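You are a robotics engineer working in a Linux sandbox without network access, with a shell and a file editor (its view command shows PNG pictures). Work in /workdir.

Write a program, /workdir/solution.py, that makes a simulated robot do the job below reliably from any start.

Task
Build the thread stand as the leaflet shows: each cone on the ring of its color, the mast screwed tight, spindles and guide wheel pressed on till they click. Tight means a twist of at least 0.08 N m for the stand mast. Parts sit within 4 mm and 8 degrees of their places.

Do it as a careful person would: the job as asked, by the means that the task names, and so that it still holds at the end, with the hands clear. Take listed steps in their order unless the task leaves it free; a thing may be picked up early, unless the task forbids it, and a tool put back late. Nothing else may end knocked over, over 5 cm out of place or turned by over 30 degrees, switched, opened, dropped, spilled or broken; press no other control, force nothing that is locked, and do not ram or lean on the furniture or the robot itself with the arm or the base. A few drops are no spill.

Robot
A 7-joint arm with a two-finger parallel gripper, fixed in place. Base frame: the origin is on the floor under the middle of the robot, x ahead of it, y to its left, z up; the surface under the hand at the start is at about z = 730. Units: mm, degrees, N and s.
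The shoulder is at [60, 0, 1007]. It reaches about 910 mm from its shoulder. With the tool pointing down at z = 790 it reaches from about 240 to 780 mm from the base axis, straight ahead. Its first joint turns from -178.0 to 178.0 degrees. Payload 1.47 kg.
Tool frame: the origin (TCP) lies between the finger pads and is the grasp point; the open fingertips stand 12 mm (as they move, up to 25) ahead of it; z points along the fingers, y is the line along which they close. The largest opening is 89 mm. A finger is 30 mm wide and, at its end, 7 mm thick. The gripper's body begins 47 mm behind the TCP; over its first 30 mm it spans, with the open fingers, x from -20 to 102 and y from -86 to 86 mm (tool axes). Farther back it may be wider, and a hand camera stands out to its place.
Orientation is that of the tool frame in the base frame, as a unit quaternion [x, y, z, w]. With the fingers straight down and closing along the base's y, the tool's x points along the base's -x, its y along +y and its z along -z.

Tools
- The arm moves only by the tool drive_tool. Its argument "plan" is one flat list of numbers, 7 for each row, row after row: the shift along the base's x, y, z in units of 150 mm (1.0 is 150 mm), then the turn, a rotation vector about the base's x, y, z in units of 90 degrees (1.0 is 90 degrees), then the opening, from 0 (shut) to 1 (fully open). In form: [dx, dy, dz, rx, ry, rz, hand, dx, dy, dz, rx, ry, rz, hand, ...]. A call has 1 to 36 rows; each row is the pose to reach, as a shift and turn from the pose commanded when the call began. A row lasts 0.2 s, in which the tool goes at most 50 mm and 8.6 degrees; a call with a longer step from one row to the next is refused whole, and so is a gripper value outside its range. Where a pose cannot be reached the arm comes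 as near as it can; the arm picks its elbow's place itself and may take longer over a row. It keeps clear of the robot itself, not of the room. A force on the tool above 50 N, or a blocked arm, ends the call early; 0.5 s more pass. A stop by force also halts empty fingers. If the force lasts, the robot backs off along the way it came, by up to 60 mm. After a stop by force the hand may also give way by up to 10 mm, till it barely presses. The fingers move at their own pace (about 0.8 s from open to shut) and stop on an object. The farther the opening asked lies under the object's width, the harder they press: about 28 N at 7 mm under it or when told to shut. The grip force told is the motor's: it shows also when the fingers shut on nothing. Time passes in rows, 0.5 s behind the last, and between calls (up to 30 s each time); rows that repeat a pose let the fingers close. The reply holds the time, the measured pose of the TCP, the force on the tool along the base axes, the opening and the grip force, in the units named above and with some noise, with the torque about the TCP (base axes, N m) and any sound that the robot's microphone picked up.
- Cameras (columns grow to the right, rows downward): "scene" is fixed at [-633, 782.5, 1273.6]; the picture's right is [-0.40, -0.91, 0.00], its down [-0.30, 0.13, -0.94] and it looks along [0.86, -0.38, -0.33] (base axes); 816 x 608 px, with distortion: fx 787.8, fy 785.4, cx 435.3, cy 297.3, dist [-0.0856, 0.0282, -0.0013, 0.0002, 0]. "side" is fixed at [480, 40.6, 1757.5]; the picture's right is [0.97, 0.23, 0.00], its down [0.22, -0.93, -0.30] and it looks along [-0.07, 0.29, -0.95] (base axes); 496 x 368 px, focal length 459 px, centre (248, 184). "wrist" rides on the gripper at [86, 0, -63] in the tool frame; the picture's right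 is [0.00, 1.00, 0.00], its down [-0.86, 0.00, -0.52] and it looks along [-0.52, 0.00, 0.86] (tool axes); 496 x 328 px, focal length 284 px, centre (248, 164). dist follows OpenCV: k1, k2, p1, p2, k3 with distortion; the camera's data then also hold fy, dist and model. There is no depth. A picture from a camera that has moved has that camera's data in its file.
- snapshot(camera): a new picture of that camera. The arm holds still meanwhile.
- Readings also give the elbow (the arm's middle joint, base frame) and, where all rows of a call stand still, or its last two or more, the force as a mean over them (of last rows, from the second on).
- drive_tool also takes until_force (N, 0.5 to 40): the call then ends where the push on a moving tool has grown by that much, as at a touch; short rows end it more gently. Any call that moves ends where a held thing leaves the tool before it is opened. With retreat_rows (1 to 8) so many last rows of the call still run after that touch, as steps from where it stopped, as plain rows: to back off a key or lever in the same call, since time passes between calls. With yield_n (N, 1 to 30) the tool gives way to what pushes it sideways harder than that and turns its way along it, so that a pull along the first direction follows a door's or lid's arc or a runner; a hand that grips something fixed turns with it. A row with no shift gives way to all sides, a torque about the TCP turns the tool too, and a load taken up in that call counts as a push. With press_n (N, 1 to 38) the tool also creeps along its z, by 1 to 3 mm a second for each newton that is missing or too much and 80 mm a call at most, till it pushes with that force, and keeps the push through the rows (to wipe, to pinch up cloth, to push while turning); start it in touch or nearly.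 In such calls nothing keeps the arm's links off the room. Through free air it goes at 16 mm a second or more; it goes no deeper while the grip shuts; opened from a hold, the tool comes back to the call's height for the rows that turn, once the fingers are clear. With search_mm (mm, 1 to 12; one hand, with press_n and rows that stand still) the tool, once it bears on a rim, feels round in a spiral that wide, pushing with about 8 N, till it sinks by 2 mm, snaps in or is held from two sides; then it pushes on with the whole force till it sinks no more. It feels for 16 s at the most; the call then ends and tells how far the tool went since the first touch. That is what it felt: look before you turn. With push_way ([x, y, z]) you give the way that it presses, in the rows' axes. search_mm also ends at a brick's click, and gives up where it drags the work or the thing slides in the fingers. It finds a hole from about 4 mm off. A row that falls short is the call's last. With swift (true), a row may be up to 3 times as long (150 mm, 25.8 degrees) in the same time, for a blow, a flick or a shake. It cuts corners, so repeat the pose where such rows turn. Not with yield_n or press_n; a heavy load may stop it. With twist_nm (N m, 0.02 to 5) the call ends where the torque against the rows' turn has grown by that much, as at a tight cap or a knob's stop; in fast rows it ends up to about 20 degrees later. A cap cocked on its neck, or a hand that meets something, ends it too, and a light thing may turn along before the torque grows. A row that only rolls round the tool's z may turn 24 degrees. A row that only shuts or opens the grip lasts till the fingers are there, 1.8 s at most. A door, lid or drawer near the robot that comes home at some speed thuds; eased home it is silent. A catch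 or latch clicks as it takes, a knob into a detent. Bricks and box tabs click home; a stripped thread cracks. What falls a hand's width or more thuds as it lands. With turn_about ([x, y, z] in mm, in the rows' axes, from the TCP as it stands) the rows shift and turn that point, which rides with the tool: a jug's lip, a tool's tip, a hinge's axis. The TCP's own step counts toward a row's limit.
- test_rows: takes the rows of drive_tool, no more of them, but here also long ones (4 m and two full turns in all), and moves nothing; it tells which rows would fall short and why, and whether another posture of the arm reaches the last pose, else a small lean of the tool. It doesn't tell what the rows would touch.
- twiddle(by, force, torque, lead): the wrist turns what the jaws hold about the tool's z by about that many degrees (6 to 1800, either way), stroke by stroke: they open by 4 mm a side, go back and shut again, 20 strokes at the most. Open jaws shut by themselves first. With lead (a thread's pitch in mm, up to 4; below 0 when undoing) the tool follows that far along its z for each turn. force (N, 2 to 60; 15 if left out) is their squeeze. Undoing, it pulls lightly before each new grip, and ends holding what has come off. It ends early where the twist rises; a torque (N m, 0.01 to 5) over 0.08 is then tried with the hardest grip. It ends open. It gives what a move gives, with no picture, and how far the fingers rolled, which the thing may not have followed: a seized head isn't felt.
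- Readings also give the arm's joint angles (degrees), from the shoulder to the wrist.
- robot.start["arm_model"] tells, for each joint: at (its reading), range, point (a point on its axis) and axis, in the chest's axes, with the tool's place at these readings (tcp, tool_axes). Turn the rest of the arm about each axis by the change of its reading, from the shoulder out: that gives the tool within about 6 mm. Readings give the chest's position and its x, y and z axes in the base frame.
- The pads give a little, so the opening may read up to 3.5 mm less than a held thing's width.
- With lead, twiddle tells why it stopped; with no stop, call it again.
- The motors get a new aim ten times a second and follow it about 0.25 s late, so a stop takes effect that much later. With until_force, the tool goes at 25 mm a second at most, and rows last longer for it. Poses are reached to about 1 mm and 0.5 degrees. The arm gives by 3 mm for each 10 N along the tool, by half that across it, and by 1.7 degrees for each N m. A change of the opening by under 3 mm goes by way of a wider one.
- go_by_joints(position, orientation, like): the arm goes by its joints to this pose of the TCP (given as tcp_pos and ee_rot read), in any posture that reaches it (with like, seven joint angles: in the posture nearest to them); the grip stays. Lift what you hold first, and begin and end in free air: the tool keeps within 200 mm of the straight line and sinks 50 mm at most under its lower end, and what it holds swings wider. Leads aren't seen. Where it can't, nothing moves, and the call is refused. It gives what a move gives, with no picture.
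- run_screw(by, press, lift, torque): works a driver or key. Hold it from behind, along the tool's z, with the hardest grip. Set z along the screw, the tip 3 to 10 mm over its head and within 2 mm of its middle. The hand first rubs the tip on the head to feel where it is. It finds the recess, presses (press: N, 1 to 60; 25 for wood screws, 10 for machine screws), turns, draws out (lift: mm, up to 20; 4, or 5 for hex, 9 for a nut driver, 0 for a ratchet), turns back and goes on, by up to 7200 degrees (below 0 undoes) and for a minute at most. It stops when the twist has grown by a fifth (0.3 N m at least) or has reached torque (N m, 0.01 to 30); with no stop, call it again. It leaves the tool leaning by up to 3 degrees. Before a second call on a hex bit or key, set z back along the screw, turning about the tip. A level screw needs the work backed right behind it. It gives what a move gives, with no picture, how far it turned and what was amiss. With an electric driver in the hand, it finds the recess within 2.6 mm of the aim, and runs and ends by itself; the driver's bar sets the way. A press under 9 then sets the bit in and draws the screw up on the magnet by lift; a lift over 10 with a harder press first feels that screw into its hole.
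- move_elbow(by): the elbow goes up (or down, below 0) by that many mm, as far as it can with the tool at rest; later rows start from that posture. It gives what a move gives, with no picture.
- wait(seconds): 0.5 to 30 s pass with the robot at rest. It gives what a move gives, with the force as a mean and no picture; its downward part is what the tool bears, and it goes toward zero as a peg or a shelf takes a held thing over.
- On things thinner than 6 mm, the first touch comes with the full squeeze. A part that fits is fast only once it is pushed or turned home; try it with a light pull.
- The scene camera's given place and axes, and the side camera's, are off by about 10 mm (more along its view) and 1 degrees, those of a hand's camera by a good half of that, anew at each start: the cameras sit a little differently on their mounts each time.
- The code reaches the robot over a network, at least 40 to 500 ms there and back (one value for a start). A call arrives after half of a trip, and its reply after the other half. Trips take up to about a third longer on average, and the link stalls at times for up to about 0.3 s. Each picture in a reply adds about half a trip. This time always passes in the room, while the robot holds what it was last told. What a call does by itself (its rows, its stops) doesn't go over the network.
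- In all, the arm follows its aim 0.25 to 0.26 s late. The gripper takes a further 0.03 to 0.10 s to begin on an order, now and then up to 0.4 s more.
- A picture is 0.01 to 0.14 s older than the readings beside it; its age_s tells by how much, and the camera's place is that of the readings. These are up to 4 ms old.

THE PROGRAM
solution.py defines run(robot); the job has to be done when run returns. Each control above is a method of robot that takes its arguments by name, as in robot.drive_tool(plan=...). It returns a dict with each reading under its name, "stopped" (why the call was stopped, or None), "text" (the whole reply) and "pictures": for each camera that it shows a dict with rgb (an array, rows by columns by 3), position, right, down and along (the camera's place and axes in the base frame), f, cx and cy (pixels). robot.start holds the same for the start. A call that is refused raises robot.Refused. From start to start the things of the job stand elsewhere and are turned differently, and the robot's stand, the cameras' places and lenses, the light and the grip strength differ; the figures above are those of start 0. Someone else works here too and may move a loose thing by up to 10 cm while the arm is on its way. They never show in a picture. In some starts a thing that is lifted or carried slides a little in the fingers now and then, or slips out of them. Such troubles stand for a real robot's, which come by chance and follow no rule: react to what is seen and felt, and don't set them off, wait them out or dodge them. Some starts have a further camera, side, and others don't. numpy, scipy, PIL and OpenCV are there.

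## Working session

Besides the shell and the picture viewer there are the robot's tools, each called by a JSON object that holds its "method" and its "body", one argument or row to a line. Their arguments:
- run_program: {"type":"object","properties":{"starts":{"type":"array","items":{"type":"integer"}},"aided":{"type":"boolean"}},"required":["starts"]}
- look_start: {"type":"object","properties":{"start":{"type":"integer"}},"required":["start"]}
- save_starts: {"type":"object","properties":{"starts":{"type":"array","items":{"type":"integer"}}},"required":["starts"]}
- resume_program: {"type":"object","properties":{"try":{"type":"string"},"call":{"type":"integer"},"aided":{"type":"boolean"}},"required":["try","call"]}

Start 0 reads:
clock: 0.0
tcp_pos: [290.2, 304.1, 1043.2]
ee_rot: [0.0, 1.0, 0.0, 0.0]
contact_force: [1.1, 0.1, 0.6]
torque: [0.0, -0.01, 0.0]
finger_gap: 89.1
grasp_force: 0.1
joint angles: [52.2, -19.0, 0.6, 123.5, 0.2, 75.4, -127.3]
elbow: [29.7, -35.6, 1300.0]
chest position: [0.0, 0.0, 1006.9]
chest axes: [[1.0, -0.0002, 0.0], [0.0002, 1.0, 0.0], [0.0, 0.0, 1.0]]
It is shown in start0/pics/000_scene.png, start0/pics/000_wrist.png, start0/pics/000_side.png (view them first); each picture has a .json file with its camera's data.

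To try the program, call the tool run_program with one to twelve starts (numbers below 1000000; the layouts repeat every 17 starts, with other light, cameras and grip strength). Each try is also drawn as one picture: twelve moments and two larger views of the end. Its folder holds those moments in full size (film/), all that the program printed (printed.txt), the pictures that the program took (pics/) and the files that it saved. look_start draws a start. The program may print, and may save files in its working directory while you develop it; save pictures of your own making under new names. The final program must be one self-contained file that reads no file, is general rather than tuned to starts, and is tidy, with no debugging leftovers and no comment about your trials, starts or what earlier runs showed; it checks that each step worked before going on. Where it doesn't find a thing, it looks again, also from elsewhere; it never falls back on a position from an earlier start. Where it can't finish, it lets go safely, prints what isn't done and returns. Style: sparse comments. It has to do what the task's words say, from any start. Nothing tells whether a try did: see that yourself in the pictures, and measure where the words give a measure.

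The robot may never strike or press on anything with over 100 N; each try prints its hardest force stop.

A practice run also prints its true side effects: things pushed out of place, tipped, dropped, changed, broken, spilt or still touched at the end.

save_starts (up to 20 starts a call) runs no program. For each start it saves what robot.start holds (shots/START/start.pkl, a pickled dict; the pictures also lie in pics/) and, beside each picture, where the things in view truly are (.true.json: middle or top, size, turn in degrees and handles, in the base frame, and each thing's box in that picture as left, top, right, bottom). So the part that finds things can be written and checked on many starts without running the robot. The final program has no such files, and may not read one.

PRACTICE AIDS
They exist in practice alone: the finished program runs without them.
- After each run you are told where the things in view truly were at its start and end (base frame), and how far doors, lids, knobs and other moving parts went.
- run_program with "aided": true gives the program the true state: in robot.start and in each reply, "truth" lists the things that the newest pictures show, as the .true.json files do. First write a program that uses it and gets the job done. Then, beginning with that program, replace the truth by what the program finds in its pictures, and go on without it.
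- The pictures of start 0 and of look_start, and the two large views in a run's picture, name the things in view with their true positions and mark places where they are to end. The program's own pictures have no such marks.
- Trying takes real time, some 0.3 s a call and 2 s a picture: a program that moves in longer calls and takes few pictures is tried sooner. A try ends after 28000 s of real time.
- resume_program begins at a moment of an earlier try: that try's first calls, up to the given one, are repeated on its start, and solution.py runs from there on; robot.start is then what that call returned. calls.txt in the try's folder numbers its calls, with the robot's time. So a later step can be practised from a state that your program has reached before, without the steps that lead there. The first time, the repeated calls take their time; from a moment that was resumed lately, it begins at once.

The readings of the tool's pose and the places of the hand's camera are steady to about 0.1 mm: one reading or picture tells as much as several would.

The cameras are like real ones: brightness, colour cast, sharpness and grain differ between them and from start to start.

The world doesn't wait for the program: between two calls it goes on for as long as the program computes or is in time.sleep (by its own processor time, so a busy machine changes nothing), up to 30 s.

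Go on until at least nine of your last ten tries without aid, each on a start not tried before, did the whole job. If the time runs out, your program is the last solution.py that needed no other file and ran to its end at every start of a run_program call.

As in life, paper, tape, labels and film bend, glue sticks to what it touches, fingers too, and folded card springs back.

```bash
cd /workdir; ls -laR . | head -50; cat start0/pics/*.json; nproc; free -g; python3 -c "import cv2, numpy, scipy; print(cv2.__version__, numpy.__version__, scipy.__version__)"
```

```text
.:
total 16
drwxr-xr-x  4 agent agent 4096 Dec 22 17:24 .
drwxr-xr-x 22 root  root  4096 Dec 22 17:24 ..
drwxr-xr-x  2 agent agent 4096 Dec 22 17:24 pics
drwxr-xr-x  3 agent agent 4096 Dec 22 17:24 start0

./pics:
total 8
drwxr-xr-x 2 agent agent 4096 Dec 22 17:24 .
drwxr-xr-x 4 agent agent 4096 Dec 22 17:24 ..

./start0:
total 12
drwxr-xr-x 3 agent agent 4096 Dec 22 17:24 .
drwxr-xr-x 4 agent agent 4096 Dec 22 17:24 ..
drwxr-xr-x 2 agent agent 4096 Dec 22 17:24 pics

./start0/pics:
total 1152
drwxr-xr-x 2 agent agent   4096 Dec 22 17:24 .
drwxr-xr-x 3 agent agent   4096 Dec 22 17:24 ..
-rw-r--r-- 1 agent agent    276 Jan  1  1970 000_scene.json
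-rw-r--r-- 1 agent agent 621837 Jan  1  1970 000_scene.png
-rw-r--r-- 1 agent agent    193 Jan  1  1970 000_side.json
-rw-r--r-- 1 agent agent 290021 Jan  1  1970 000_side.png
-rw-r--r-- 1 agent agent    193 Jan  1  1970 000_wrist.json
-rw-r--r-- 1 agent agent 244107 Jan  1  1970 000_wrist.png
{"position": [-633.0, 782.5, 1273.6], "right": [-0.4043, -0.9146, 0.0], "down": [-0.2996, 0.1325, -0.9448], "along": [0.8641, -0.382, -0.3276], "f": 787.8, "cx": 435.3, "cy": 297.3, "fy": 785.4, "dist": [-0.0856, 0.0282, -0.0013, 0.0002, 0], "model": "radial", "age_s": 0.028}{"position": [480.0, 40.6, 1757.5], "right": [0.9723, 0.2338, 0.0], "down": [0.2231, -0.928, -0.2984], "along": [-0.0698, 0.2901, -0.9545], "f": 459.1, "cx": 248.0, "cy": 184.0, "age_s": 0.018}{"position": [204.5, 303.5, 1106.3], "right": [-0.0003, 1.0, 0.0001], "down": [0.8565, 0.0002, 0.5163], "along": [0.5163, 0.0003, -0.8565], "f": 284.5, "cx": 248.0, "cy": 164.0, "age_s": 0.046}2
               total        used        free      shared  buff/cache   available
Mem:               3           0           3           0           0           3
Swap:              0           0           0
4.12.0 2.3.5 1.16.1
```

View /workdir/start0/pics/000_scene.png

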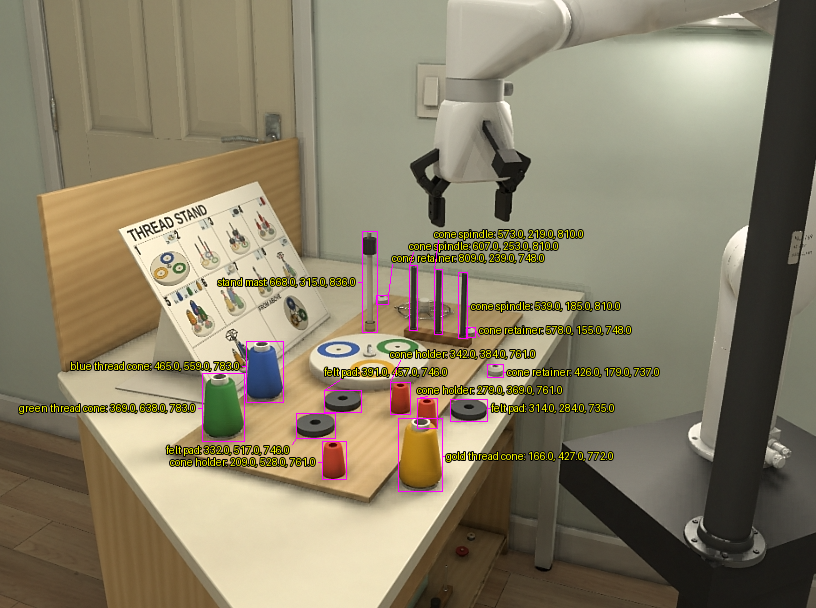

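View /workdir/start0/pics/000_wrist.png

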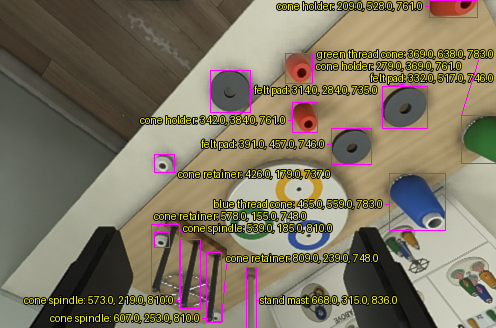

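View /workdir/start0/pics/000_side.png

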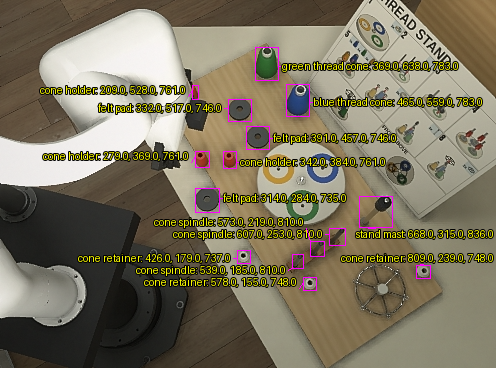

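{"method": "save_starts", "body": {
  "starts": [0,1,2,3,4,5,6,7,8,9,10,11,12,13,14,15,16]
}}

```text
shots/0: start.pkl, pics/000_scene.true.json, pics/000_wrist.true.json, pics/000_side.true.json
shots/1: start.pkl, pics/000_scene.true.json, pics/000_wrist.true.json, pics/000_side.true.json
shots/2: start.pkl, pics/000_scene.true.json, pics/000_wrist.true.json, pics/000_side.true.json
shots/3: start.pkl, pics/000_scene.true.json, pics/000_wrist.true.json, pics/000_side.true.json
shots/4: start.pkl, pics/000_scene.true.json, pics/000_wrist.true.json, pics/000_side.true.json
shots/5: start.pkl, pics/000_scene.true.json, pics/000_wrist.true.json, pics/000_side.true.json
shots/6: start.pkl, pics/000_scene.true.json, pics/000_wrist.true.json, pics/000_side.true.json
shots/7: start.pkl, pics/000_scene.true.json, pics/000_wrist.true.json, pics/000_side.true.json
shots/8: start.pkl, pics/000_scene.true.json, pics/000_wrist.true.json, pics/000_side.true.json
shots/9: start.pkl, pics/000_scene.true.json, pics/000_wrist.true.json, pics/000_side.true.json
shots/10: start.pkl, pics/000_scene.true.json, pics/000_wrist.true.json, pics/000_side.true.json
shots/11: start.pkl, pics/000_scene.true.json, pics/000_wrist.true.json, pics/000_side.true.json
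shots/12: start.pkl, pics/000_scene.true.json, pics/000_wrist.true.json, pics/000_side.true.json
shots/13: start.pkl, pics/000_scene.true.json, pics/000_wrist.true.json, pics/000_side.true.json
shots/14: start.pkl, pics/000_scene.true.json, pics/000_wrist.true.json, pics/000_side.true.json
shots/15: start.pkl, pics/000_scene.true.json, pics/000_wrist.true.json, pics/000_side.true.json
shots/16: start.pkl, pics/000_scene.true.json, pics/000_wrist.true.json, pics/000_side.true.json
```

```bash
cd /workdir; ls -R shots/0; cat shots/0/pics/000_scene.true.json; echo; cat shots/0/pics/000_side.true.json | head -c 3000; python3 -c "
import pickle
d=pickle.load(open('shots/0/start.pkl','rb'))
for k,v in d.items():
    if k!='pictures': print(k,':',v)
for k,v in d['pictures'].items():
    print(k,{a:(b if a!='rgb' else b.shape) for a,b in v.items()})
"
```

```text
shots/0:
pics
start.pkl

shots/0/pics:
000_scene.json
000_scene.png
000_scene.true.json
000_side.json
000_side.png
000_side.true.json
000_wrist.json
000_wrist.png
000_wrist.true.json
{"time_s": 0.0, "things": [{"name": "felt pad", "centre": [314.0, 284.0, 735.0], "size": [54.0, 54.0, 10.0], "yaw": 116.0, "tilt": 0, "foot_top_z": [730.0, 740.0], "box": [450, 399, 487, 421]}, {"name": "cone holder", "centre": [279.0, 369.0, 761.0], "size": [30.0, 30.0, 40.0], "yaw": -6.0, "tilt": 0, "foot_top_z": [741.0, 781.0], "box": [417, 398, 437, 428]}, {"name": "gold thread cone", "centre": [166.0, 427.0, 772.0], "size": [56.0, 56.0, 85.0], "yaw": -89.0, "tilt": 0, "foot_top_z": [730.0, 815.0], "box": [398, 418, 442, 491]}, {"name": "cone retainer", "centre": [426.0, 179.0, 737.0], "size": [27.0, 27.0, 14.0], "yaw": -23.0, "tilt": 0, "foot_top_z": [730.0, 744.0], "box": [487, 364, 503, 377]}, {"name": "felt pad", "centre": [332.0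, 517.0, 746.0], "size": [54.0, 54.0, 10.0], "yaw": -45.0, "tilt": 0, "foot_top_z": [741.0, 751.0], "box": [296, 413, 335, 438]}, {"name": "cone holder", "centre": [209.0, 528.0, 761.0], "size": [30.0, 30.0, 40.0], "yaw": 125.0, "tilt": 0, "foot_top_z": [741.0, 781.0], "box": [322, 441, 346, 479]}, {"name": "green thread cone", "centre": [369.0, 638.0, 783.0], "size": [56.0, 56.0, 85.0], "yaw": -98.0, "tilt": 0, "foot_top_z": [741.0, 826.0], "box": [202, 373, 244, 441]}, {"name": "cone retainer", "centre": [809.0, 239.0, 748.0], "size": [27.0, 27.0, 14.0], "yaw": -158.0, "tilt": 0, "foot_top_z": [741.0, 755.0], "box": [376, 295, 388, 304]}, {"name": "felt pad", "centre": [391.0, 457.0, 746.0], "size": [54.0, 54.0, 10.0], "yaw": -45.0, "tilt": 0, "foot_top_z": [741.0, 751.0], "box": [324, 390, 361, 412]}, {"name": "cone holder", "centre": [342.0, 384.0, 761.0], "size": [30.0, 30.0, 40.0], "yaw": 52.0, "tilt": 0, "foot_top_z": [741.0, 781.0], "box": [390, 382, 410, 414]}, {"name": "blue thread cone", "centre": [465.0, 559.0, 783.0], "size": [56.0, 56.0, 85.0], "yaw": 155.0, "tilt": 0, "foot_top_z": [741.0, 826.0], "box": [246, 341, 283, 402]}, {"name": "cone retainer", "centre": [578.0, 155.0, 748.0], "size": [27.0, 27.0, 14.0], "yaw": -43.0, "tilt": 0, "foot_top_z": [741.0, 755.0], "box": [466, 327, 475, 337]}, {"name": "cone spindle", "centre": [607.0, 253.0, 810.0], "size": [14.0, 14.0, 133.0], "yaw": -45.0, "tilt": 0, "foot_top_z": [744.0, 877.0], "box": [409, 265, 417, 330]}, {"name": "cone spindle", "centre": [573.0, 219.0, 810.0], "size": [14.0, 14.0, 133.0], "yaw": -45.0, "tilt": 0, "foot_top_z": [744.0, 877.0], "box": [434, 269, 442, 334]}, {"name": "cone spindle", "centre": [539.0, 185.0, 810.0], "size": [14.0, 14.0, 133.0], "yaw": -45.0, "tilt": 0, "foot_top_z":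 [744.0, 877.0], "box": [458, 272, 467, 338]}, {"name": "stand mast", "centre": [668.0, 315.0, 836.0], "size": [25.0, 25.0, 191.0], "yaw": -45.0, "tilt": 0, "foot_top_z": [741.0, 932.0], "box": [362, 231, 377, 332]}]}
{"time_s": 0.0, "things": [{"name": "felt pad", "centre": [314.0, 284.0, 735.0], "size": [54.0, 54.0, 10.0], "yaw": 116.0, "tilt": 0, "foot_top_z": [730.0, 740.0], "box": [195, 188, 219, 212]}, {"name": "cone holder", "centre": [279.0, 369.0, 761.0], "size": [30.0, 30.0, 40.0], "yaw": -6.0, "tilt": 0, "foot_top_z": [741.0, 781.0], "box": [195, 151, 209, 167]}, {"name": "gold thread cone", "centre": [166.0, 427.0, 772.0], "size": [56.0, 56.0, 85.0], "yaw": -89.0, "tilt": 0, "foot_top_z": [730.0, 815.0]}, {"name": "cone retainer", "centre": [426.0, 179.0, 737.0], "size": [27.0, 27.0, 14.0], "yaw": -23.0, "tilt": 0, "foot_top_z": [730.0, 744.0], "box": [237, 250, 250, 263]}, {"name": "felt pad", "centre": [332.0, 517.0, 746.0], "size": [54.0, 54.0, 10.0], "yaw": -45.0, "tilt": 0, "foot_top_z": [741.0, 751.0], "box": [228, 99, 251, 121]}, {"name": "cone holder", "centre": [209.0, 528.0, 761.0], "size": [30.0, 30.0, 40.0], "yaw": 125.0, "tilt": 0, "foot_top_z": [741.0, 781.0], "box": [192, 85, 198, 99]}, {"name": "green thread cone", "centre": [369.0, 638.0, 783.0], "size": [56.0, 56.0, 85.0], "yaw": -98.0, "tilt": 0, "foot_top_z": [741.0, 826.0], "box": [255, 47, 278, 80]}, {"name": "cone retainer", "centre": [809.0, 239.0, 748.0], "size": [27.0, 27.0, 14.0], "yaw": -158.0, "tilt": 0, "foot_top_z": [741.0, 755.0], "box": [416, 265, 430, 278]}, {"name": "felt pad", "centre": [391.0, 457.0, 746.0], "size": [54.0, 54.0, 10.0], "yaw": -45.0, "tilt": 0, "foot_top_z": [741.0, 751.0], "box": [246, 126, 269, 149]}, {"name": "cone holder", "centre": [342.0, 384.0, 761.0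], "size": [30.0, 30.0, 40.0], "yaw": 52.0, "tilt": 0, "foot_top_z": [741.0, 781.0], "box": [223, 151, 236, 168]}, {"name": "blue thread cone", "centre": [465.0, 559.0, 783.0], "size": [56.0, 56.0, 85.0], "yaw": 155.0, "tilt": 0, "foot_top_z": [741.0, 826.0], "box": [286, 84, 309, 116]}, {"name": "cone retainer", "centre": [578.0, 155.0, 748.0], "size": [27.0, 27.0, 14.0], "yaw": -43.0, "tilt": 0, "foot_top_z": [741.0, 755.0], "box": [303, 277, 316, 290]}, {"name": "cone spindle", "centre": [607.0, 253.0, 810.0], "size": [14.0, 14.0, 133.0], "yaw": -45.0, "tilt": 0, "foot_top_z": [744.0, 877.0], "box": [329, 228, 345, 245]}, {"name": "cone spindle", "centre": [573.0, 219.0, 810.0], "size": [14.0, 14.0, 133.0], "yaw": -45.0, "tilt": 0, "foot_top_z": [744.0, 877.0], "box": [310, 241, 324, 256]}, {"name": "cone spindle", "centre": [539.0, 185.0, 810.0], "size": [14.0, 14.0, 133.0], "yaw": -45.0, "tilt": 0, "foot_top_z": [744.0, 877.0], "box": [292, 254, 303, 268]}, {"name": "stand mast", "centre": [668.0, 315.0, 836.0], "size": [25.0, 25.0, 191.0], "yaw": -45.0, "tilt": 0, "foot_top_z": [741.0, 932.0], "box": [359, 196, 392, 227]}]}stopped : None
text : clock: 0.0
tcp_pos: [290.2, 304.1, 1043.2]
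ee_rot: [0.0, 1.0, 0.0, 0.0]
contact_force: [1.1, 0.1, 0.6]
torque: [0.0, -0.01, 0.0]
finger_gap: 89.1
grasp_force: 0.1
joint angles: [52.2, -19.0, 0.6, 123.5, 0.2, 75.4, -127.3]
elbow: [29.7, -35.6, 1300.0]
chest position: [0.0, 0.0, 1006.9]
chest axes: [[1.0, -0.0002, 0.0], [0.0002, 1.0, 0.0], [0.0, 0.0, 1.0]]
clock : 0.0
tcp_pos : [290.2, 304.1, 1043.2]
ee_rot : [0.0, 1.0, 0.0, 0.0]
contact_force : [1.1, 0.1, 0.6]
torque : [0.0, -0.01, 0.0]
finger_gap : 89.1
grasp_force : 0.1
joint angles : [52.2, -19.0, 0.6, 123.5, 0.2, 75.4, -127.3]
elbow : [29.7, -35.6, 1300.0]
chest position : [0.0, 0.0, 1006.9]
chest axes : [[1.0, -0.0002, 0.0], [0.0002, 1.0, 0.0], [0.0, 0.0, 1.0]]
arm_model : {'at': [52.17, -18.97, 0.61, 123.53, 0.2, 75.43, -127.29], 'range': [[-175.0, 175.0], [-116.0, 118.0], [-175.0, 175.0], [-3.0, 181.0], [-175.0, 175.0], [-95.0, 178.0], [-175.0, 175.0]], 'point': [[60.0, 0.0, 0.0], [60.0, 0.0, 0.0], [1.6, -75.2, 277.1], [31.6, -35.7, 294.2], [244.1, 243.7, 283.0], [244.1, 243.7, 283.0], [290.2, 304.1, 186.0]], 'axis': [[0.0, 0.0, 1.0], [-0.7898, 0.6134, 0.0], [-0.1994, -0.2567, 0.9457], [-0.7959, 0.6054, -0.0035], [0.5866, 0.7698, -0.2515], [-0.7954, 0.6061, 0.0], [0.0001, 0.0, -1.0]], 'slides': [False, False, False, False, False, False, False], 'tcp': [290.2, 304.1, 36.2], 'tool_axes': [[-1.0, 0.0002, -0.0001], [0.0002, 1.0, 0.0], [0.0001, 0.0, -1.0]]}
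scene {'position': array([-633. ,  782.5, 1273.6]), 'right': array([-0.4043, -0.9146,  0.    ]), 'down': array([-0.2996,  0.1325, -0.9448]), 'along': array([ 0.8641, -0.382 , -0.3276]), 'f': 787.8, 'cx': 435.3, 'cy': 297.3, 'fy': 785.4, 'dist': array([-0.0856,  0.0282, -0.0013,  0.0002,  0.    ]), 'model': 'radial', 'age_s': 0.028, 'rgb': (608, 816, 3)}
wrist {'position': array([ 204.5,  303.5, 1106.3]), 'right': array([-3.e-04,  1.e+00,  1.e-04]), 'down': array([8.565e-01, 2.000e-04, 5.163e-01]), 'along': array([ 5.163e-01,  3.000e-04, -8.565e-01]), 'f': 284.5, 'cx': 248.0, 'cy': 164.0, 'age_s': 0.046, 'rgb': (328, 496, 3)}
side {'position': array([ 480. ,   40.6, 1757.5]), 'right': array([0.9723, 0.2338, 0.    ]), 'down': array([ 0.2231, -0.928 , -0.2984]), 'along': array([-0.0698,  0.2901, -0.9545]), 'f': 459.1, 'cx': 248.0, 'cy': 184.0, 'age_s': 0.018, 'rgb': (368, 496, 3)}
```

View /workdir/shots/0/pics/000_scene.png

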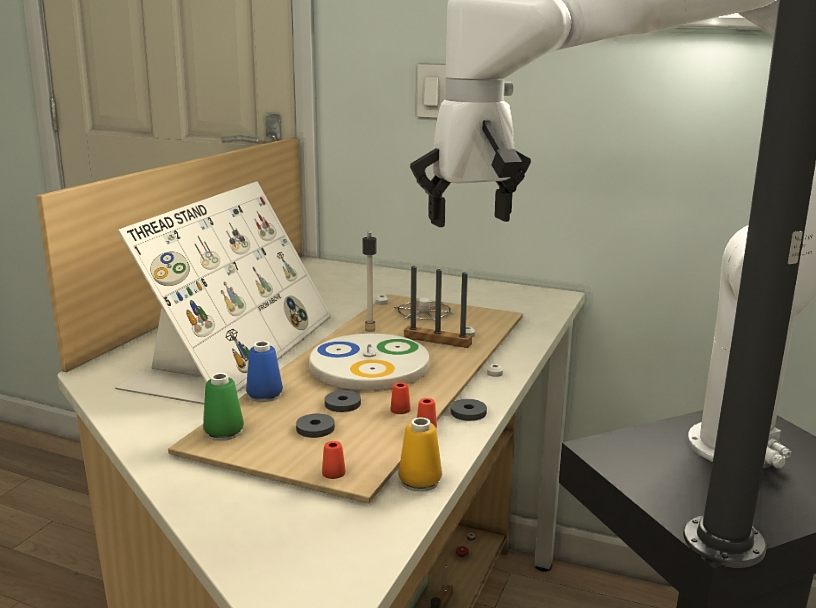

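```bash
cd /workdir; mkdir -p tmp; python3 -c "
import cv2,numpy as np
for cam,sz in (('scene',(612,456)),('side',(496,368)),('wrist',(496,328))):
  for part,rng in enumerate((range(0,9),range(9,17))):
    ims=[]
    for s in rng:
        im=cv2.imread(f'shots/{s}/pics/000_{cam}.png'); print(cam,s,im.shape)
        im=cv2.resize(im,sz,interpolation=cv2.INTER_AREA); cv2.putText(im,str(s),(5,25),0,0.9,(0,255,255),2); ims.append(im)
    while len(ims)<9: ims.append(ims[0]*0)
    cv2.imwrite(f'tmp/all_{cam}{part}.jpg',np.vstack([np.hstack(ims[i*3:i*3+3]) for i in range(3)]),[1,92])
" | sort | awk '{print $1,$3,$4}' | uniq -c
```

```text
     17 scene (608, 816,
     17 side (368, 496,
     17 wrist (328, 496,
```

View /workdir/tmp/all_scene0.jpg

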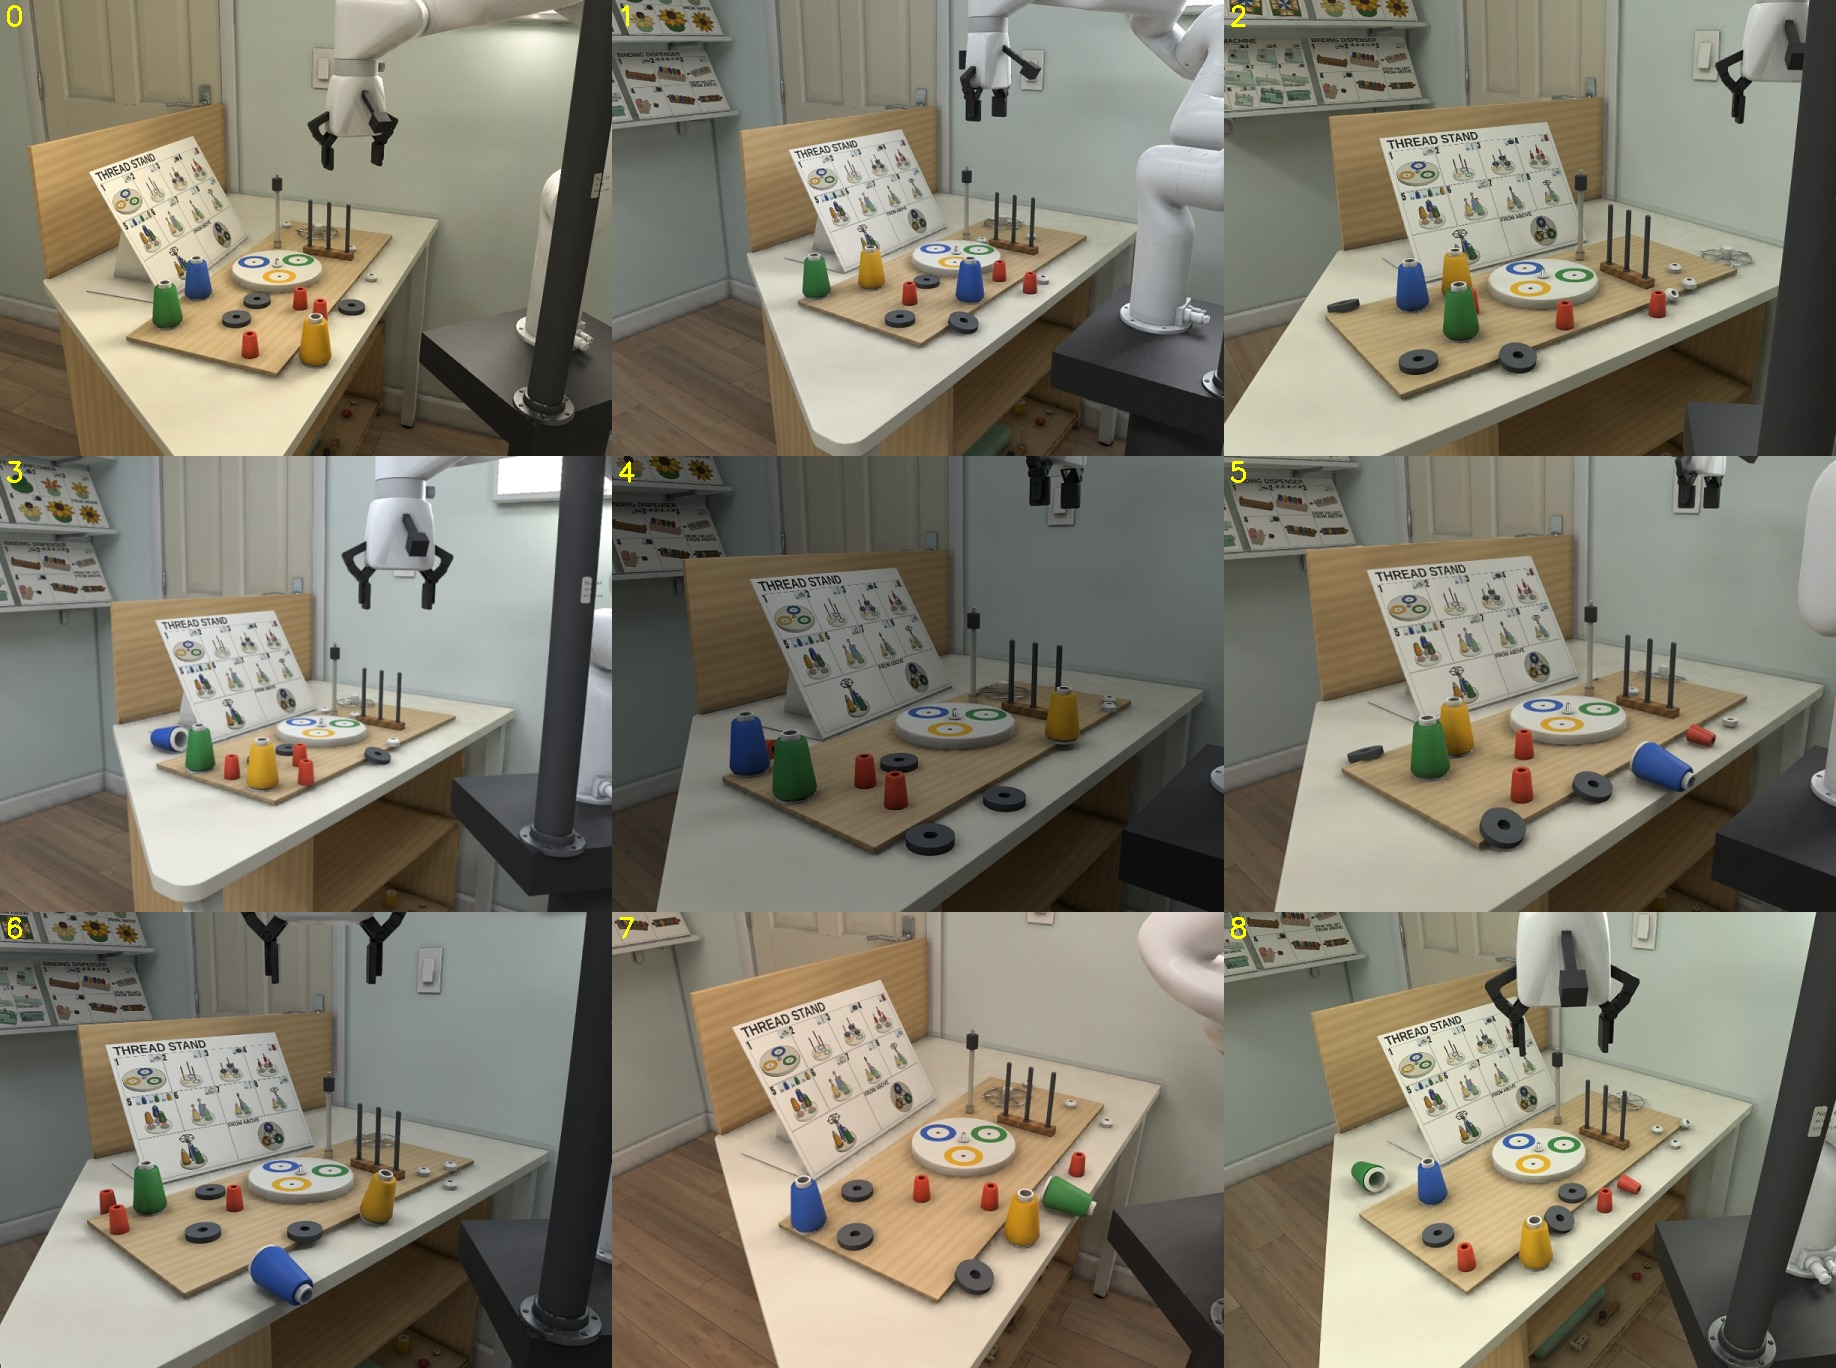

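View /workdir/tmp/all_scene1.jpg

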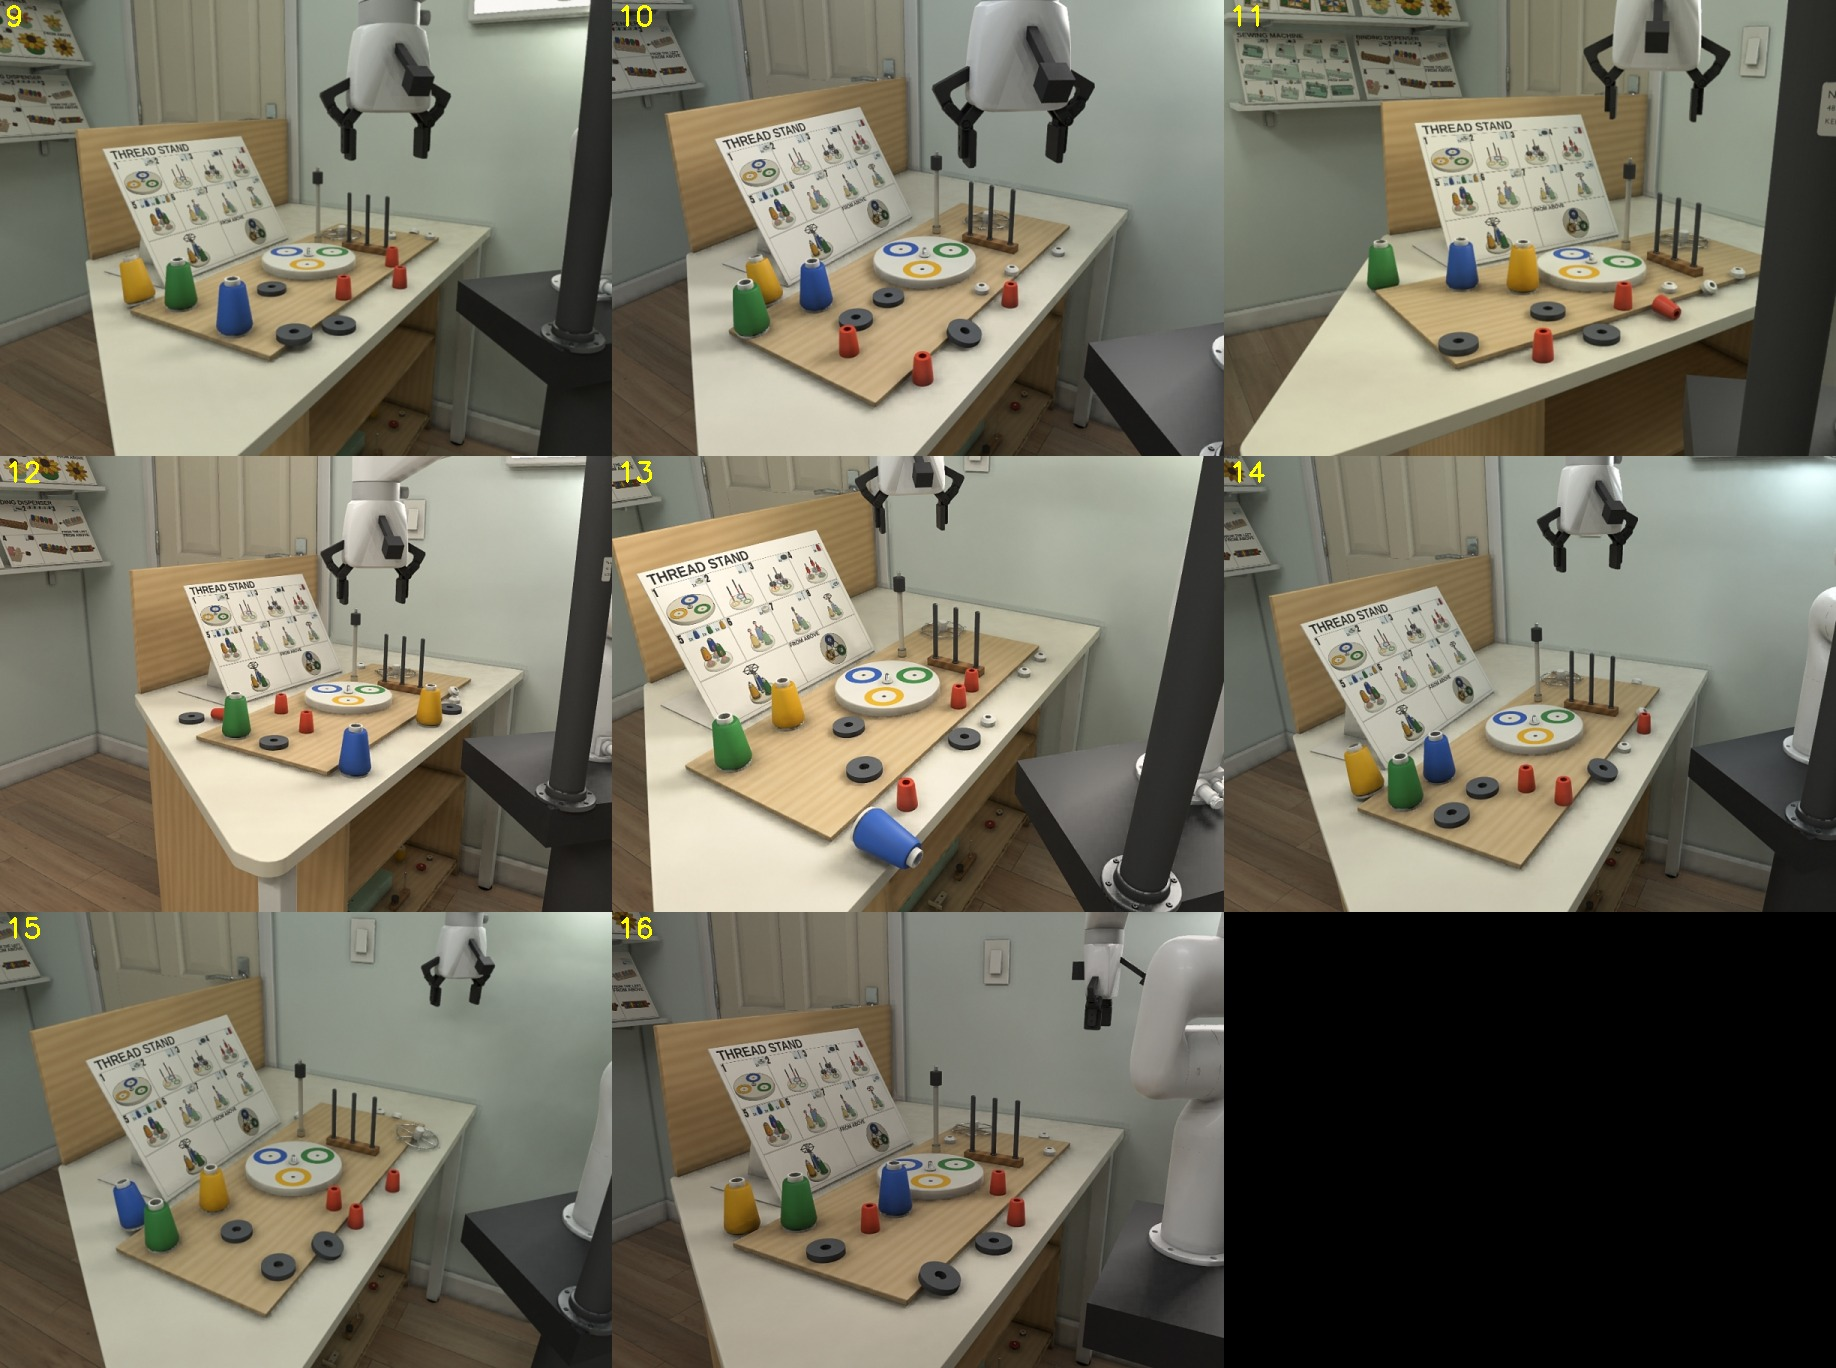

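View /workdir/tmp/all_side0.jpg

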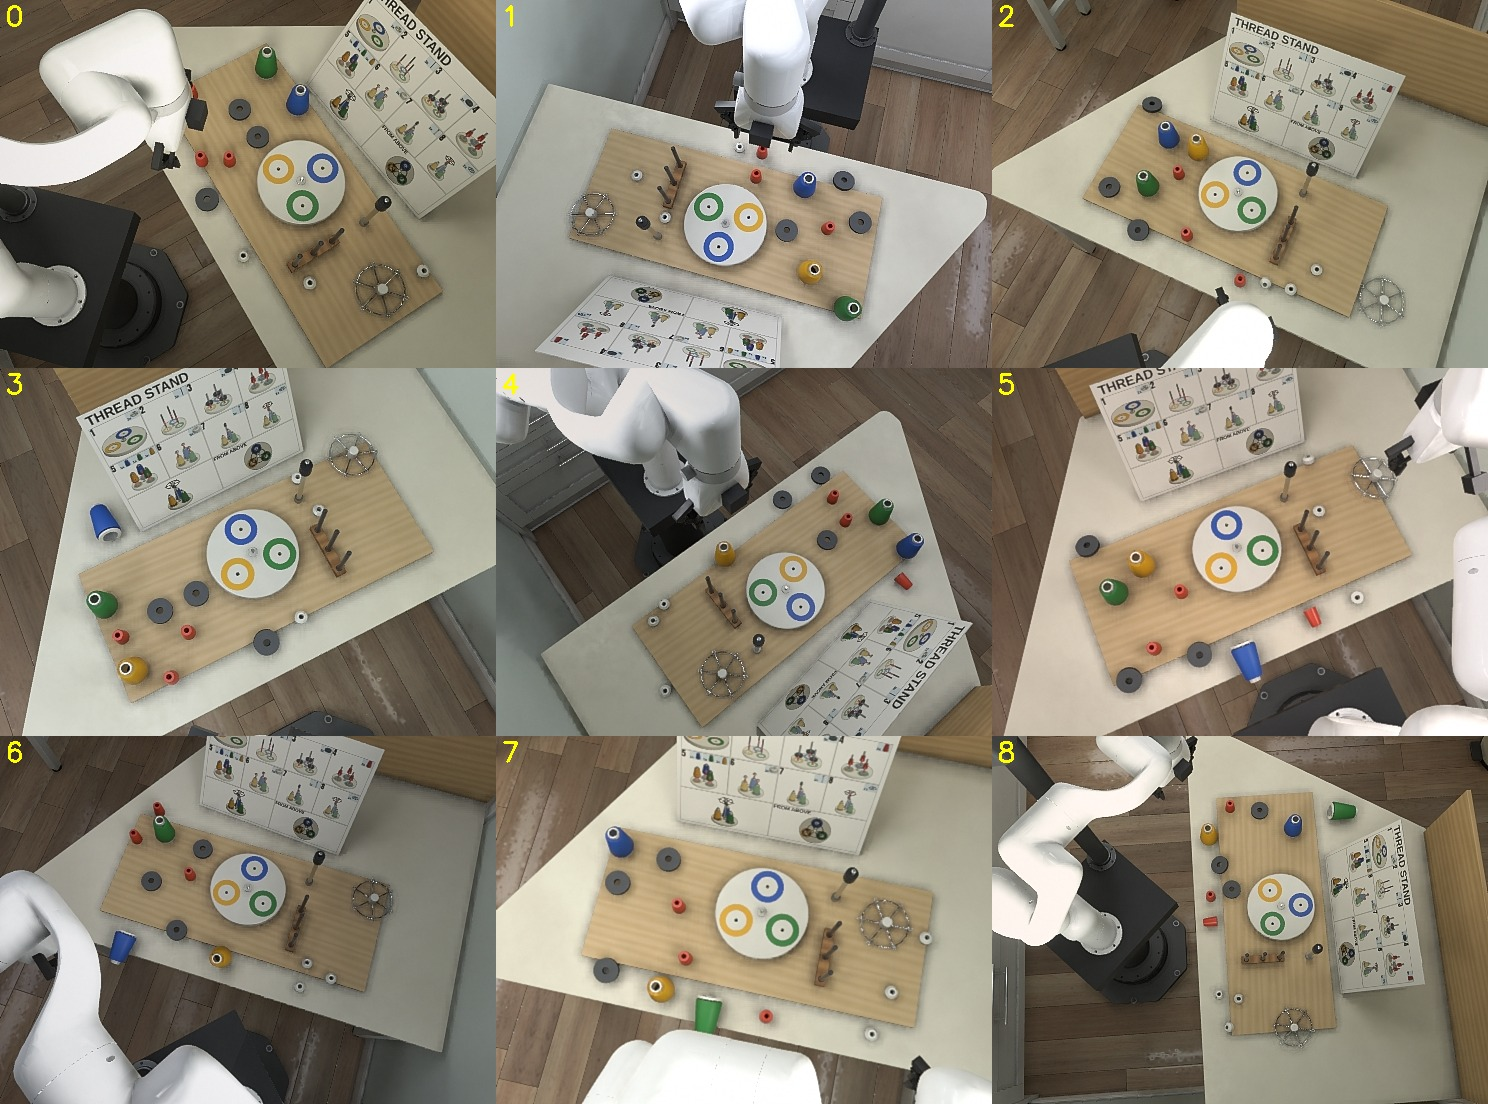

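```bash
cd /workdir; cat > tmp/truth.py <<'E'
import json,pickle,numpy as np
def truth(s):
    out={}
    for cam in ('scene','side','wrist'):
        try: d=json.load(open(f'/workdir/shots/{s}/pics/000_{cam}.true.json'))
        except FileNotFoundError: continue
        for t in d['things']:
            out[(t['name'],tuple(t['centre']))]=t
    return sorted(out.values(),key=lambda t:t['name'])
if __name__=='__main__':
  for s in range(17):
    d=pickle.load(open(f'/workdir/shots/{s}/start.pkl','rb'))
    T=truth(s)
    print('---',s,d['tcp_pos'],d['ee_rot'],d['joint angles'],d['chest position'],len(T))
    for t in T:
        if t['tilt']>2 or t['name'] not in('felt pad','cone holder','cone retainer','cone spindle','blue thread cone','green thread cone','gold thread cone'):
            print('  ',t['name'],t['centre'],t['size'],t['yaw'],t['tilt'],t.get('foot_top_z'),{k:v for k,v in t.items() if k not in('name','centre','size','yaw','tilt','foot_top_z','box')},'r=%d'%np.hypot(*t['centre'][:2]))
    print('   rmin,rmax',[ (t['name'],int(np.hypot(*t['centre'][:2]))) for t in (min(T,key=lambda t:np.hypot(*t['centre'][:2])),max(T,key=lambda t:np.hypot(*t['centre'][:2])))])
E
python3 tmp/truth.py
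```

```text
--- 0 [290.2, 304.1, 1043.2] [0.0, 1.0, 0.0, 0.0] [52.2, -19.0, 0.6, 123.5, 0.2, 75.4, -127.3] [0.0, 0.0, 1006.9] 16
   stand mast [668.0, 315.0, 836.0] [25.0, 25.0, 191.0] -45.0 0 [741.0, 932.0] {} r=738
   rmin,rmax [('felt pad', 423), ('cone retainer', 843)]
--- 1 [418.7, 4.4, 1088.2] [0.0, 1.0, 0.0, 0.0] [76.9, -46.1, -49.1, 117.1, -33.2, 96.0, -145.7] [0.0, 0.1, 1007.0] 16
   felt pad [338.0, 207.0, 742.0] [54.0, 54.0, 10.0] -69.0 15 [728.0, 756.0] {} r=396
   stand mast [595.0, -200.0, 836.0] [25.0, 25.0, 191.0] -90.0 0 [741.0, 932.0] {} r=627
   rmin,rmax [('cone holder', 318), ('green thread cone', 696)]
--- 2 [380.5, 92.7, 1074.3] [0.0, 1.0, 0.0, 0.0] [68.0, -38.1, -36.6, 124.8, -21.6, 87.6, -141.3] [-0.1, 0.2, 1007.0] 16
   cone retainer [494.0, 209.0, 744.0] [27.0, 27.0, 14.0] 27.0 38 [728.0, 760.0] {} r=536
   felt pad [386.0, 771.0, 742.0] [54.0, 54.0, 10.0] 110.0 16 [727.0, 757.0] {} r=862
   felt pad [248.0, 443.0, 742.0] [54.0, 54.0, 10.0] 158.0 15 [728.0, 756.0] {} r=507
   stand mast [668.0, 385.0, 836.0] [25.0, 25.0, 191.0] -45.0 0 [741.0, 932.0] {} r=771
   rmin,rmax [('cone holder', 499), ('felt pad', 862)]
--- 3 [82.0, 354.2, 1062.9] [0.0, 1.0, 0.0, 0.0] [86.1, -24.2, 0.3, 124.7, 0.1, 79.5, -93.7] [0.0, 0.1, 1006.9] 16
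   blue thread cone [441.0, 743.0, 753.0] [56.0, 56.0, 85.0] -61.0 98 [711.0, 795.0] {} r=864
   felt pad [306.0, 319.0, 742.0] [54.0, 54.0, 10.0] 4.0 16 [727.0, 758.0] {} r=442
   stand mast [633.0, 350.0, 836.0] [25.0, 25.0, 191.0] -45.0 0 [741.0, 932.0] {} r=723
   rmin,rmax [('felt pad', 442), ('blue thread cone', 864)]
--- 4 [390.9, -28.9, 1116.0] [0.0, 1.0, 0.0, 0.0] [68.6, -47.8, -43.4, 115.9, -31.2, 101.1, -150.4] [0.0, -0.1, 1007.2] 16
   cone holder [697.0, 307.0, 743.0] [30.0, 30.0, 40.0] -121.0 95 [725.0, 762.0] {} r=761
   stand mast [595.0, -100.0, 836.0] [25.0, 25.0, 191.0] -90.0 0 [741.0, 932.0] {} r=603
   rmin,rmax [('gold thread cone', 358), ('cone holder', 761)]
--- 5 [456.3, -245.9, 1115.7] [0.0, 1.0, 0.0, 0.0] [-32.1, -1.5, 0.3, 94.2, 0.0, 87.3, 148.2] [0.0, -0.0, 1006.9] 16
   blue thread cone [286.0, 127.0, 753.0] [56.0, 56.0, 85.0] 106.0 98 [711.0, 795.0] {} r=312
   cone holder [317.0, -42.0, 743.0] [30.0, 30.0, 40.0] -93.0 95 [721.0, 766.0] {} r=319
   cone retainer [318.0, -150.0, 737.0] [27.0, 27.0, 14.0] -159.0 180 [730.0, 744.0] {} r=351
   cone retainer [663.0, -196.0, 744.0] [27.0, 27.0, 14.0] -134.0 39 [727.0, 761.0] {} r=691
   felt pad [670.0, 359.0, 742.0] [54.0, 54.0, 10.0] 94.0 16 [729.0, 755.0] {} r=760
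   felt pad [353.0, 374.0, 746.0] [54.0, 54.0, 10.0] 168.0 24 [728.0, 763.0] {} r=514
   felt pad [343.0, 217.0, 743.0] [54.0, 54.0, 10.0] 35.0 17 [727.0, 758.0] {} r=405
   stand mast [595.0, -100.0, 836.0] [25.0, 25.0, 191.0] -90.0 0 [741.0, 932.0] {} r=603
   rmin,rmax [('blue thread cone', 312), ('felt pad', 760)]
--- 6 [-48.9, 439.2, 1119.3] [0.0, 1.0, 0.0, 0.0] [103.3, -4.2, 0.6, 96.6, 0.0, 87.6, -76.1] [0.1, 0.2, 1007.0] 16
   blue thread cone [-25.0, 488.0, 753.0] [56.0, 56.0, 85.0] -45.0 98 [711.0, 795.0] {} r=488
   gold thread cone [186.0, 344.0, 777.0] [56.0, 56.0, 85.0] -142.0 14 [728.0, 826.0] {} r=391
   stand mast [492.0, 421.0, 836.0] [25.0, 25.0, 191.0] -45.0 0 [741.0, 932.0] {} r=647
   rmin,rmax [('cone retainer', 383), ('cone holder', 836)]
--- 7 [398.4, -8.8, 1102.0] [0.0, 1.0, 0.0, 0.0] [-86.5, -56.6, 46.6, 116.3, 39.0, 105.7, 136.0] [-0.0, 0.2, 1007.1] 16
   felt pad [62.0, 482.0, 741.0] [54.0, 54.0, 10.0] 76.0 14 [728.0, 755.0] {} r=485
   green thread cone [190.0, 283.0, 753.0] [56.0, 56.0, 85.0] -38.0 98 [711.0, 796.0] {} r=340
   stand mast [562.0, 350.0, 836.0] [25.0, 25.0, 191.0] -45.0 0 [741.0, 932.0] {} r=662
   rmin,rmax [('green thread cone', 340), ('blue thread cone', 740)]
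--- 8 [49.2, 393.2, 1118.3] [0.0, 1.0, 0.0, 0.0] [90.6, -15.7, 0.8, 108.3, 0.2, 87.4, -88.6] [0.1, 0.0, 1007.1] 16
   cone holder [278.0, 237.0, 743.0] [30.0, 30.0, 40.0] 143.0 95 [721.0, 766.0] {} r=365
   cone retainer [520.0, 43.0, 744.0] [27.0, 27.0, 14.0] 55.0 44 [729.0, 760.0] {} r=521
   felt pad [185.0, 385.0, 746.0] [54.0, 54.0, 10.0] -70.0 24 [726.0, 765.0] {} r=427
   green thread cone [358.0, 760.0, 753.0] [56.0, 56.0, 85.0] 122.0 98 [709.0, 798.0] {} r=840
   stand mast [562.0, 350.0, 836.0] [25.0, 25.0, 191.0] -45.0 0 [741.0, 932.0] {} r=662
   rmin,rmax [('cone holder', 365), ('green thread cone', 840)]
--- 9 [-48.2, 454.5, 1020.5] [0.0, 1.0, 0.0, 0.0] [102.5, -2.1, 0.8, 110.5, 0.0, 71.6, -76.6] [-0.2, 0.0, 1006.8] 16
   cone retainer [525.0, 148.0, 744.0] [27.0, 27.0, 14.0] 74.0 41 [726.0, 762.0] {} r=545
   gold thread cone [222.0, 816.0, 777.0] [56.0, 56.0, 85.0] -88.0 15 [726.0, 828.0] {} r=845
   stand mast [492.0, 421.0, 836.0] [25.0, 25.0, 191.0] -45.0 0 [741.0, 932.0] {} r=647
   rmin,rmax [('cone holder', 378), ('gold thread cone', 845)]
--- 10 [94.2, 378.7, 1058.4] [0.0, 1.0, 0.0, 0.0] [84.8, -19.2, 0.0, 121.2, 0.0, 78.0, -95.2] [-0.1, -0.0, 1006.9] 16
   felt pad [230.0, 391.0, 742.0] [54.0, 54.0, 10.0] 169.0 15 [727.0, 757.0] {} r=453
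   gold thread cone [408.0, 705.0, 777.0] [56.0, 56.0, 85.0] 58.0 13 [728.0, 826.0] {} r=814
   stand mast [633.0, 350.0, 836.0] [25.0, 25.0, 191.0] -45.0 0 [741.0, 932.0] {} r=723
   rmin,rmax [('cone holder', 426), ('gold thread cone', 814)]
--- 11 [230.2, 275.8, 1059.5] [0.0, 1.0, 0.0, 0.0] [58.6, -30.3, -0.2, 129.8, -0.1, 80.5, -121.6] [-0.0, 0.1, 1007.0] 16
   cone holder [365.0, 235.0, 743.0] [30.0, 30.0, 40.0] -11.0 95 [725.0, 762.0] {} r=434
   cone retainer [472.0, 160.0, 744.0] [27.0, 27.0, 14.0] 121.0 39 [728.0, 760.0] {} r=498
   stand mast [668.0, 315.0, 836.0] [25.0, 25.0, 191.0] -45.0 0 [741.0, 932.0] {} r=738
   rmin,rmax [('felt pad', 426), ('green thread cone', 817)]
--- 12 [110.3, 423.7, 1026.3] [0.0, 1.0, 0.0, 0.0] [82.8, -10.0, 0.4, 117.9, 0.1, 72.1, -96.8] [-0.0, -0.0, 1007.0] 16
   cone holder [392.0, 663.0, 743.0] [30.0, 30.0, 40.0] -32.0 95 [722.0, 765.0] {} r=770
   cone retainer [464.0, 97.0, 744.0] [27.0, 27.0, 14.0] -26.0 38 [727.0, 760.0] {} r=474
   stand mast [598.0, 315.0, 836.0] [25.0, 25.0, 191.0] -45.0 0 [741.0, 932.0] {} r=675
   rmin,rmax [('gold thread cone', 370), ('felt pad', 828)]
--- 13 [400.2, 323.3, 1063.5] [0.0, 1.0, 0.0, 0.0] [43.5, -2.0, 0.1, 103.3, 0.0, 78.6, -136.5] [0.0, -0.1, 1006.9] 16
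   blue thread cone [29.0, 435.0, 753.0] [56.0, 56.0, 85.0] -43.0 98 [709.0, 798.0] {} r=435
   stand mast [598.0, 315.0, 836.0] [25.0, 25.0, 191.0] -45.0 0 [741.0, 932.0] {} r=675
   rmin,rmax [('cone retainer', 367), ('green thread cone', 692)]
--- 14 [220.5, 410.7, 1094.4] [0.0, 1.0, 0.0, 0.0] [67.8, -7.1, 0.8, 103.8, 0.1, 83.3, -111.4] [-0.0, -0.0, 1007.0] 16
   cone retainer [339.0, 224.0, 744.0] [27.0, 27.0, 14.0] 76.0 39 [727.0, 761.0] {} r=406
   cone retainer [522.0, 141.0, 743.0] [27.0, 27.0, 14.0] 78.0 33 [727.0, 759.0] {} r=540
   felt pad [146.0, 410.0, 743.0] [54.0, 54.0, 10.0] 124.0 17 [729.0, 757.0] {} r=435
   gold thread cone [229.0, 811.0, 777.0] [56.0, 56.0, 85.0] 28.0 14 [728.0, 827.0] {} r=842
   stand mast [492.0, 421.0, 836.0] [25.0, 25.0, 191.0] -45.0 0 [741.0, 932.0] {} r=647
   rmin,rmax [('cone holder', 377), ('gold thread cone', 842)]
--- 15 [480.7, 93.3, 1065.7] [0.0, 1.0, 0.0, 0.0] [93.3, -29.4, -64.1, 109.5, -26.3, 84.9, -145.0] [0.1, 0.2, 1007.2] 16
   blue thread cone [317.0, 796.0, 777.0] [56.0, 56.0, 85.0] 107.0 13 [727.0, 827.0] {} r=856
   cone retainer [679.0, 398.0, 744.0] [27.0, 27.0, 14.0] 176.0 43 [726.0, 762.0] {} r=787
   cone retainer [602.0, 152.0, 744.0] [27.0, 27.0, 14.0] 39.0 38 [729.0, 759.0] {} r=620
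   felt pad [148.0, 485.0, 744.0] [54.0, 54.0, 10.0] 28.0 19 [728.0, 759.0] {} r=507
   stand mast [562.0, 421.0, 836.0] [25.0, 25.0, 191.0] -45.0 0 [741.0, 932.0] {} r=702
   rmin,rmax [('cone holder', 422), ('blue thread cone', 856)]
--- 16 [298.4, -342.6, 1024.4] [0.0, 1.0, 0.0, 0.0] [-54.3, -11.7, -0.8, 119.9, -0.2, 71.8, 125.0] [0.1, -0.0, 1007.0] 16
   felt pad [343.0, 250.0, 743.0] [54.0, 54.0, 10.0] 138.0 17 [727.0, 758.0] {} r=424
   stand mast [595.0, -200.0, 836.0] [25.0, 25.0, 191.0] -90.0 0 [741.0, 932.0] {} r=627
   rmin,rmax [('cone holder', 324), ('gold thread cone', 736)]
```

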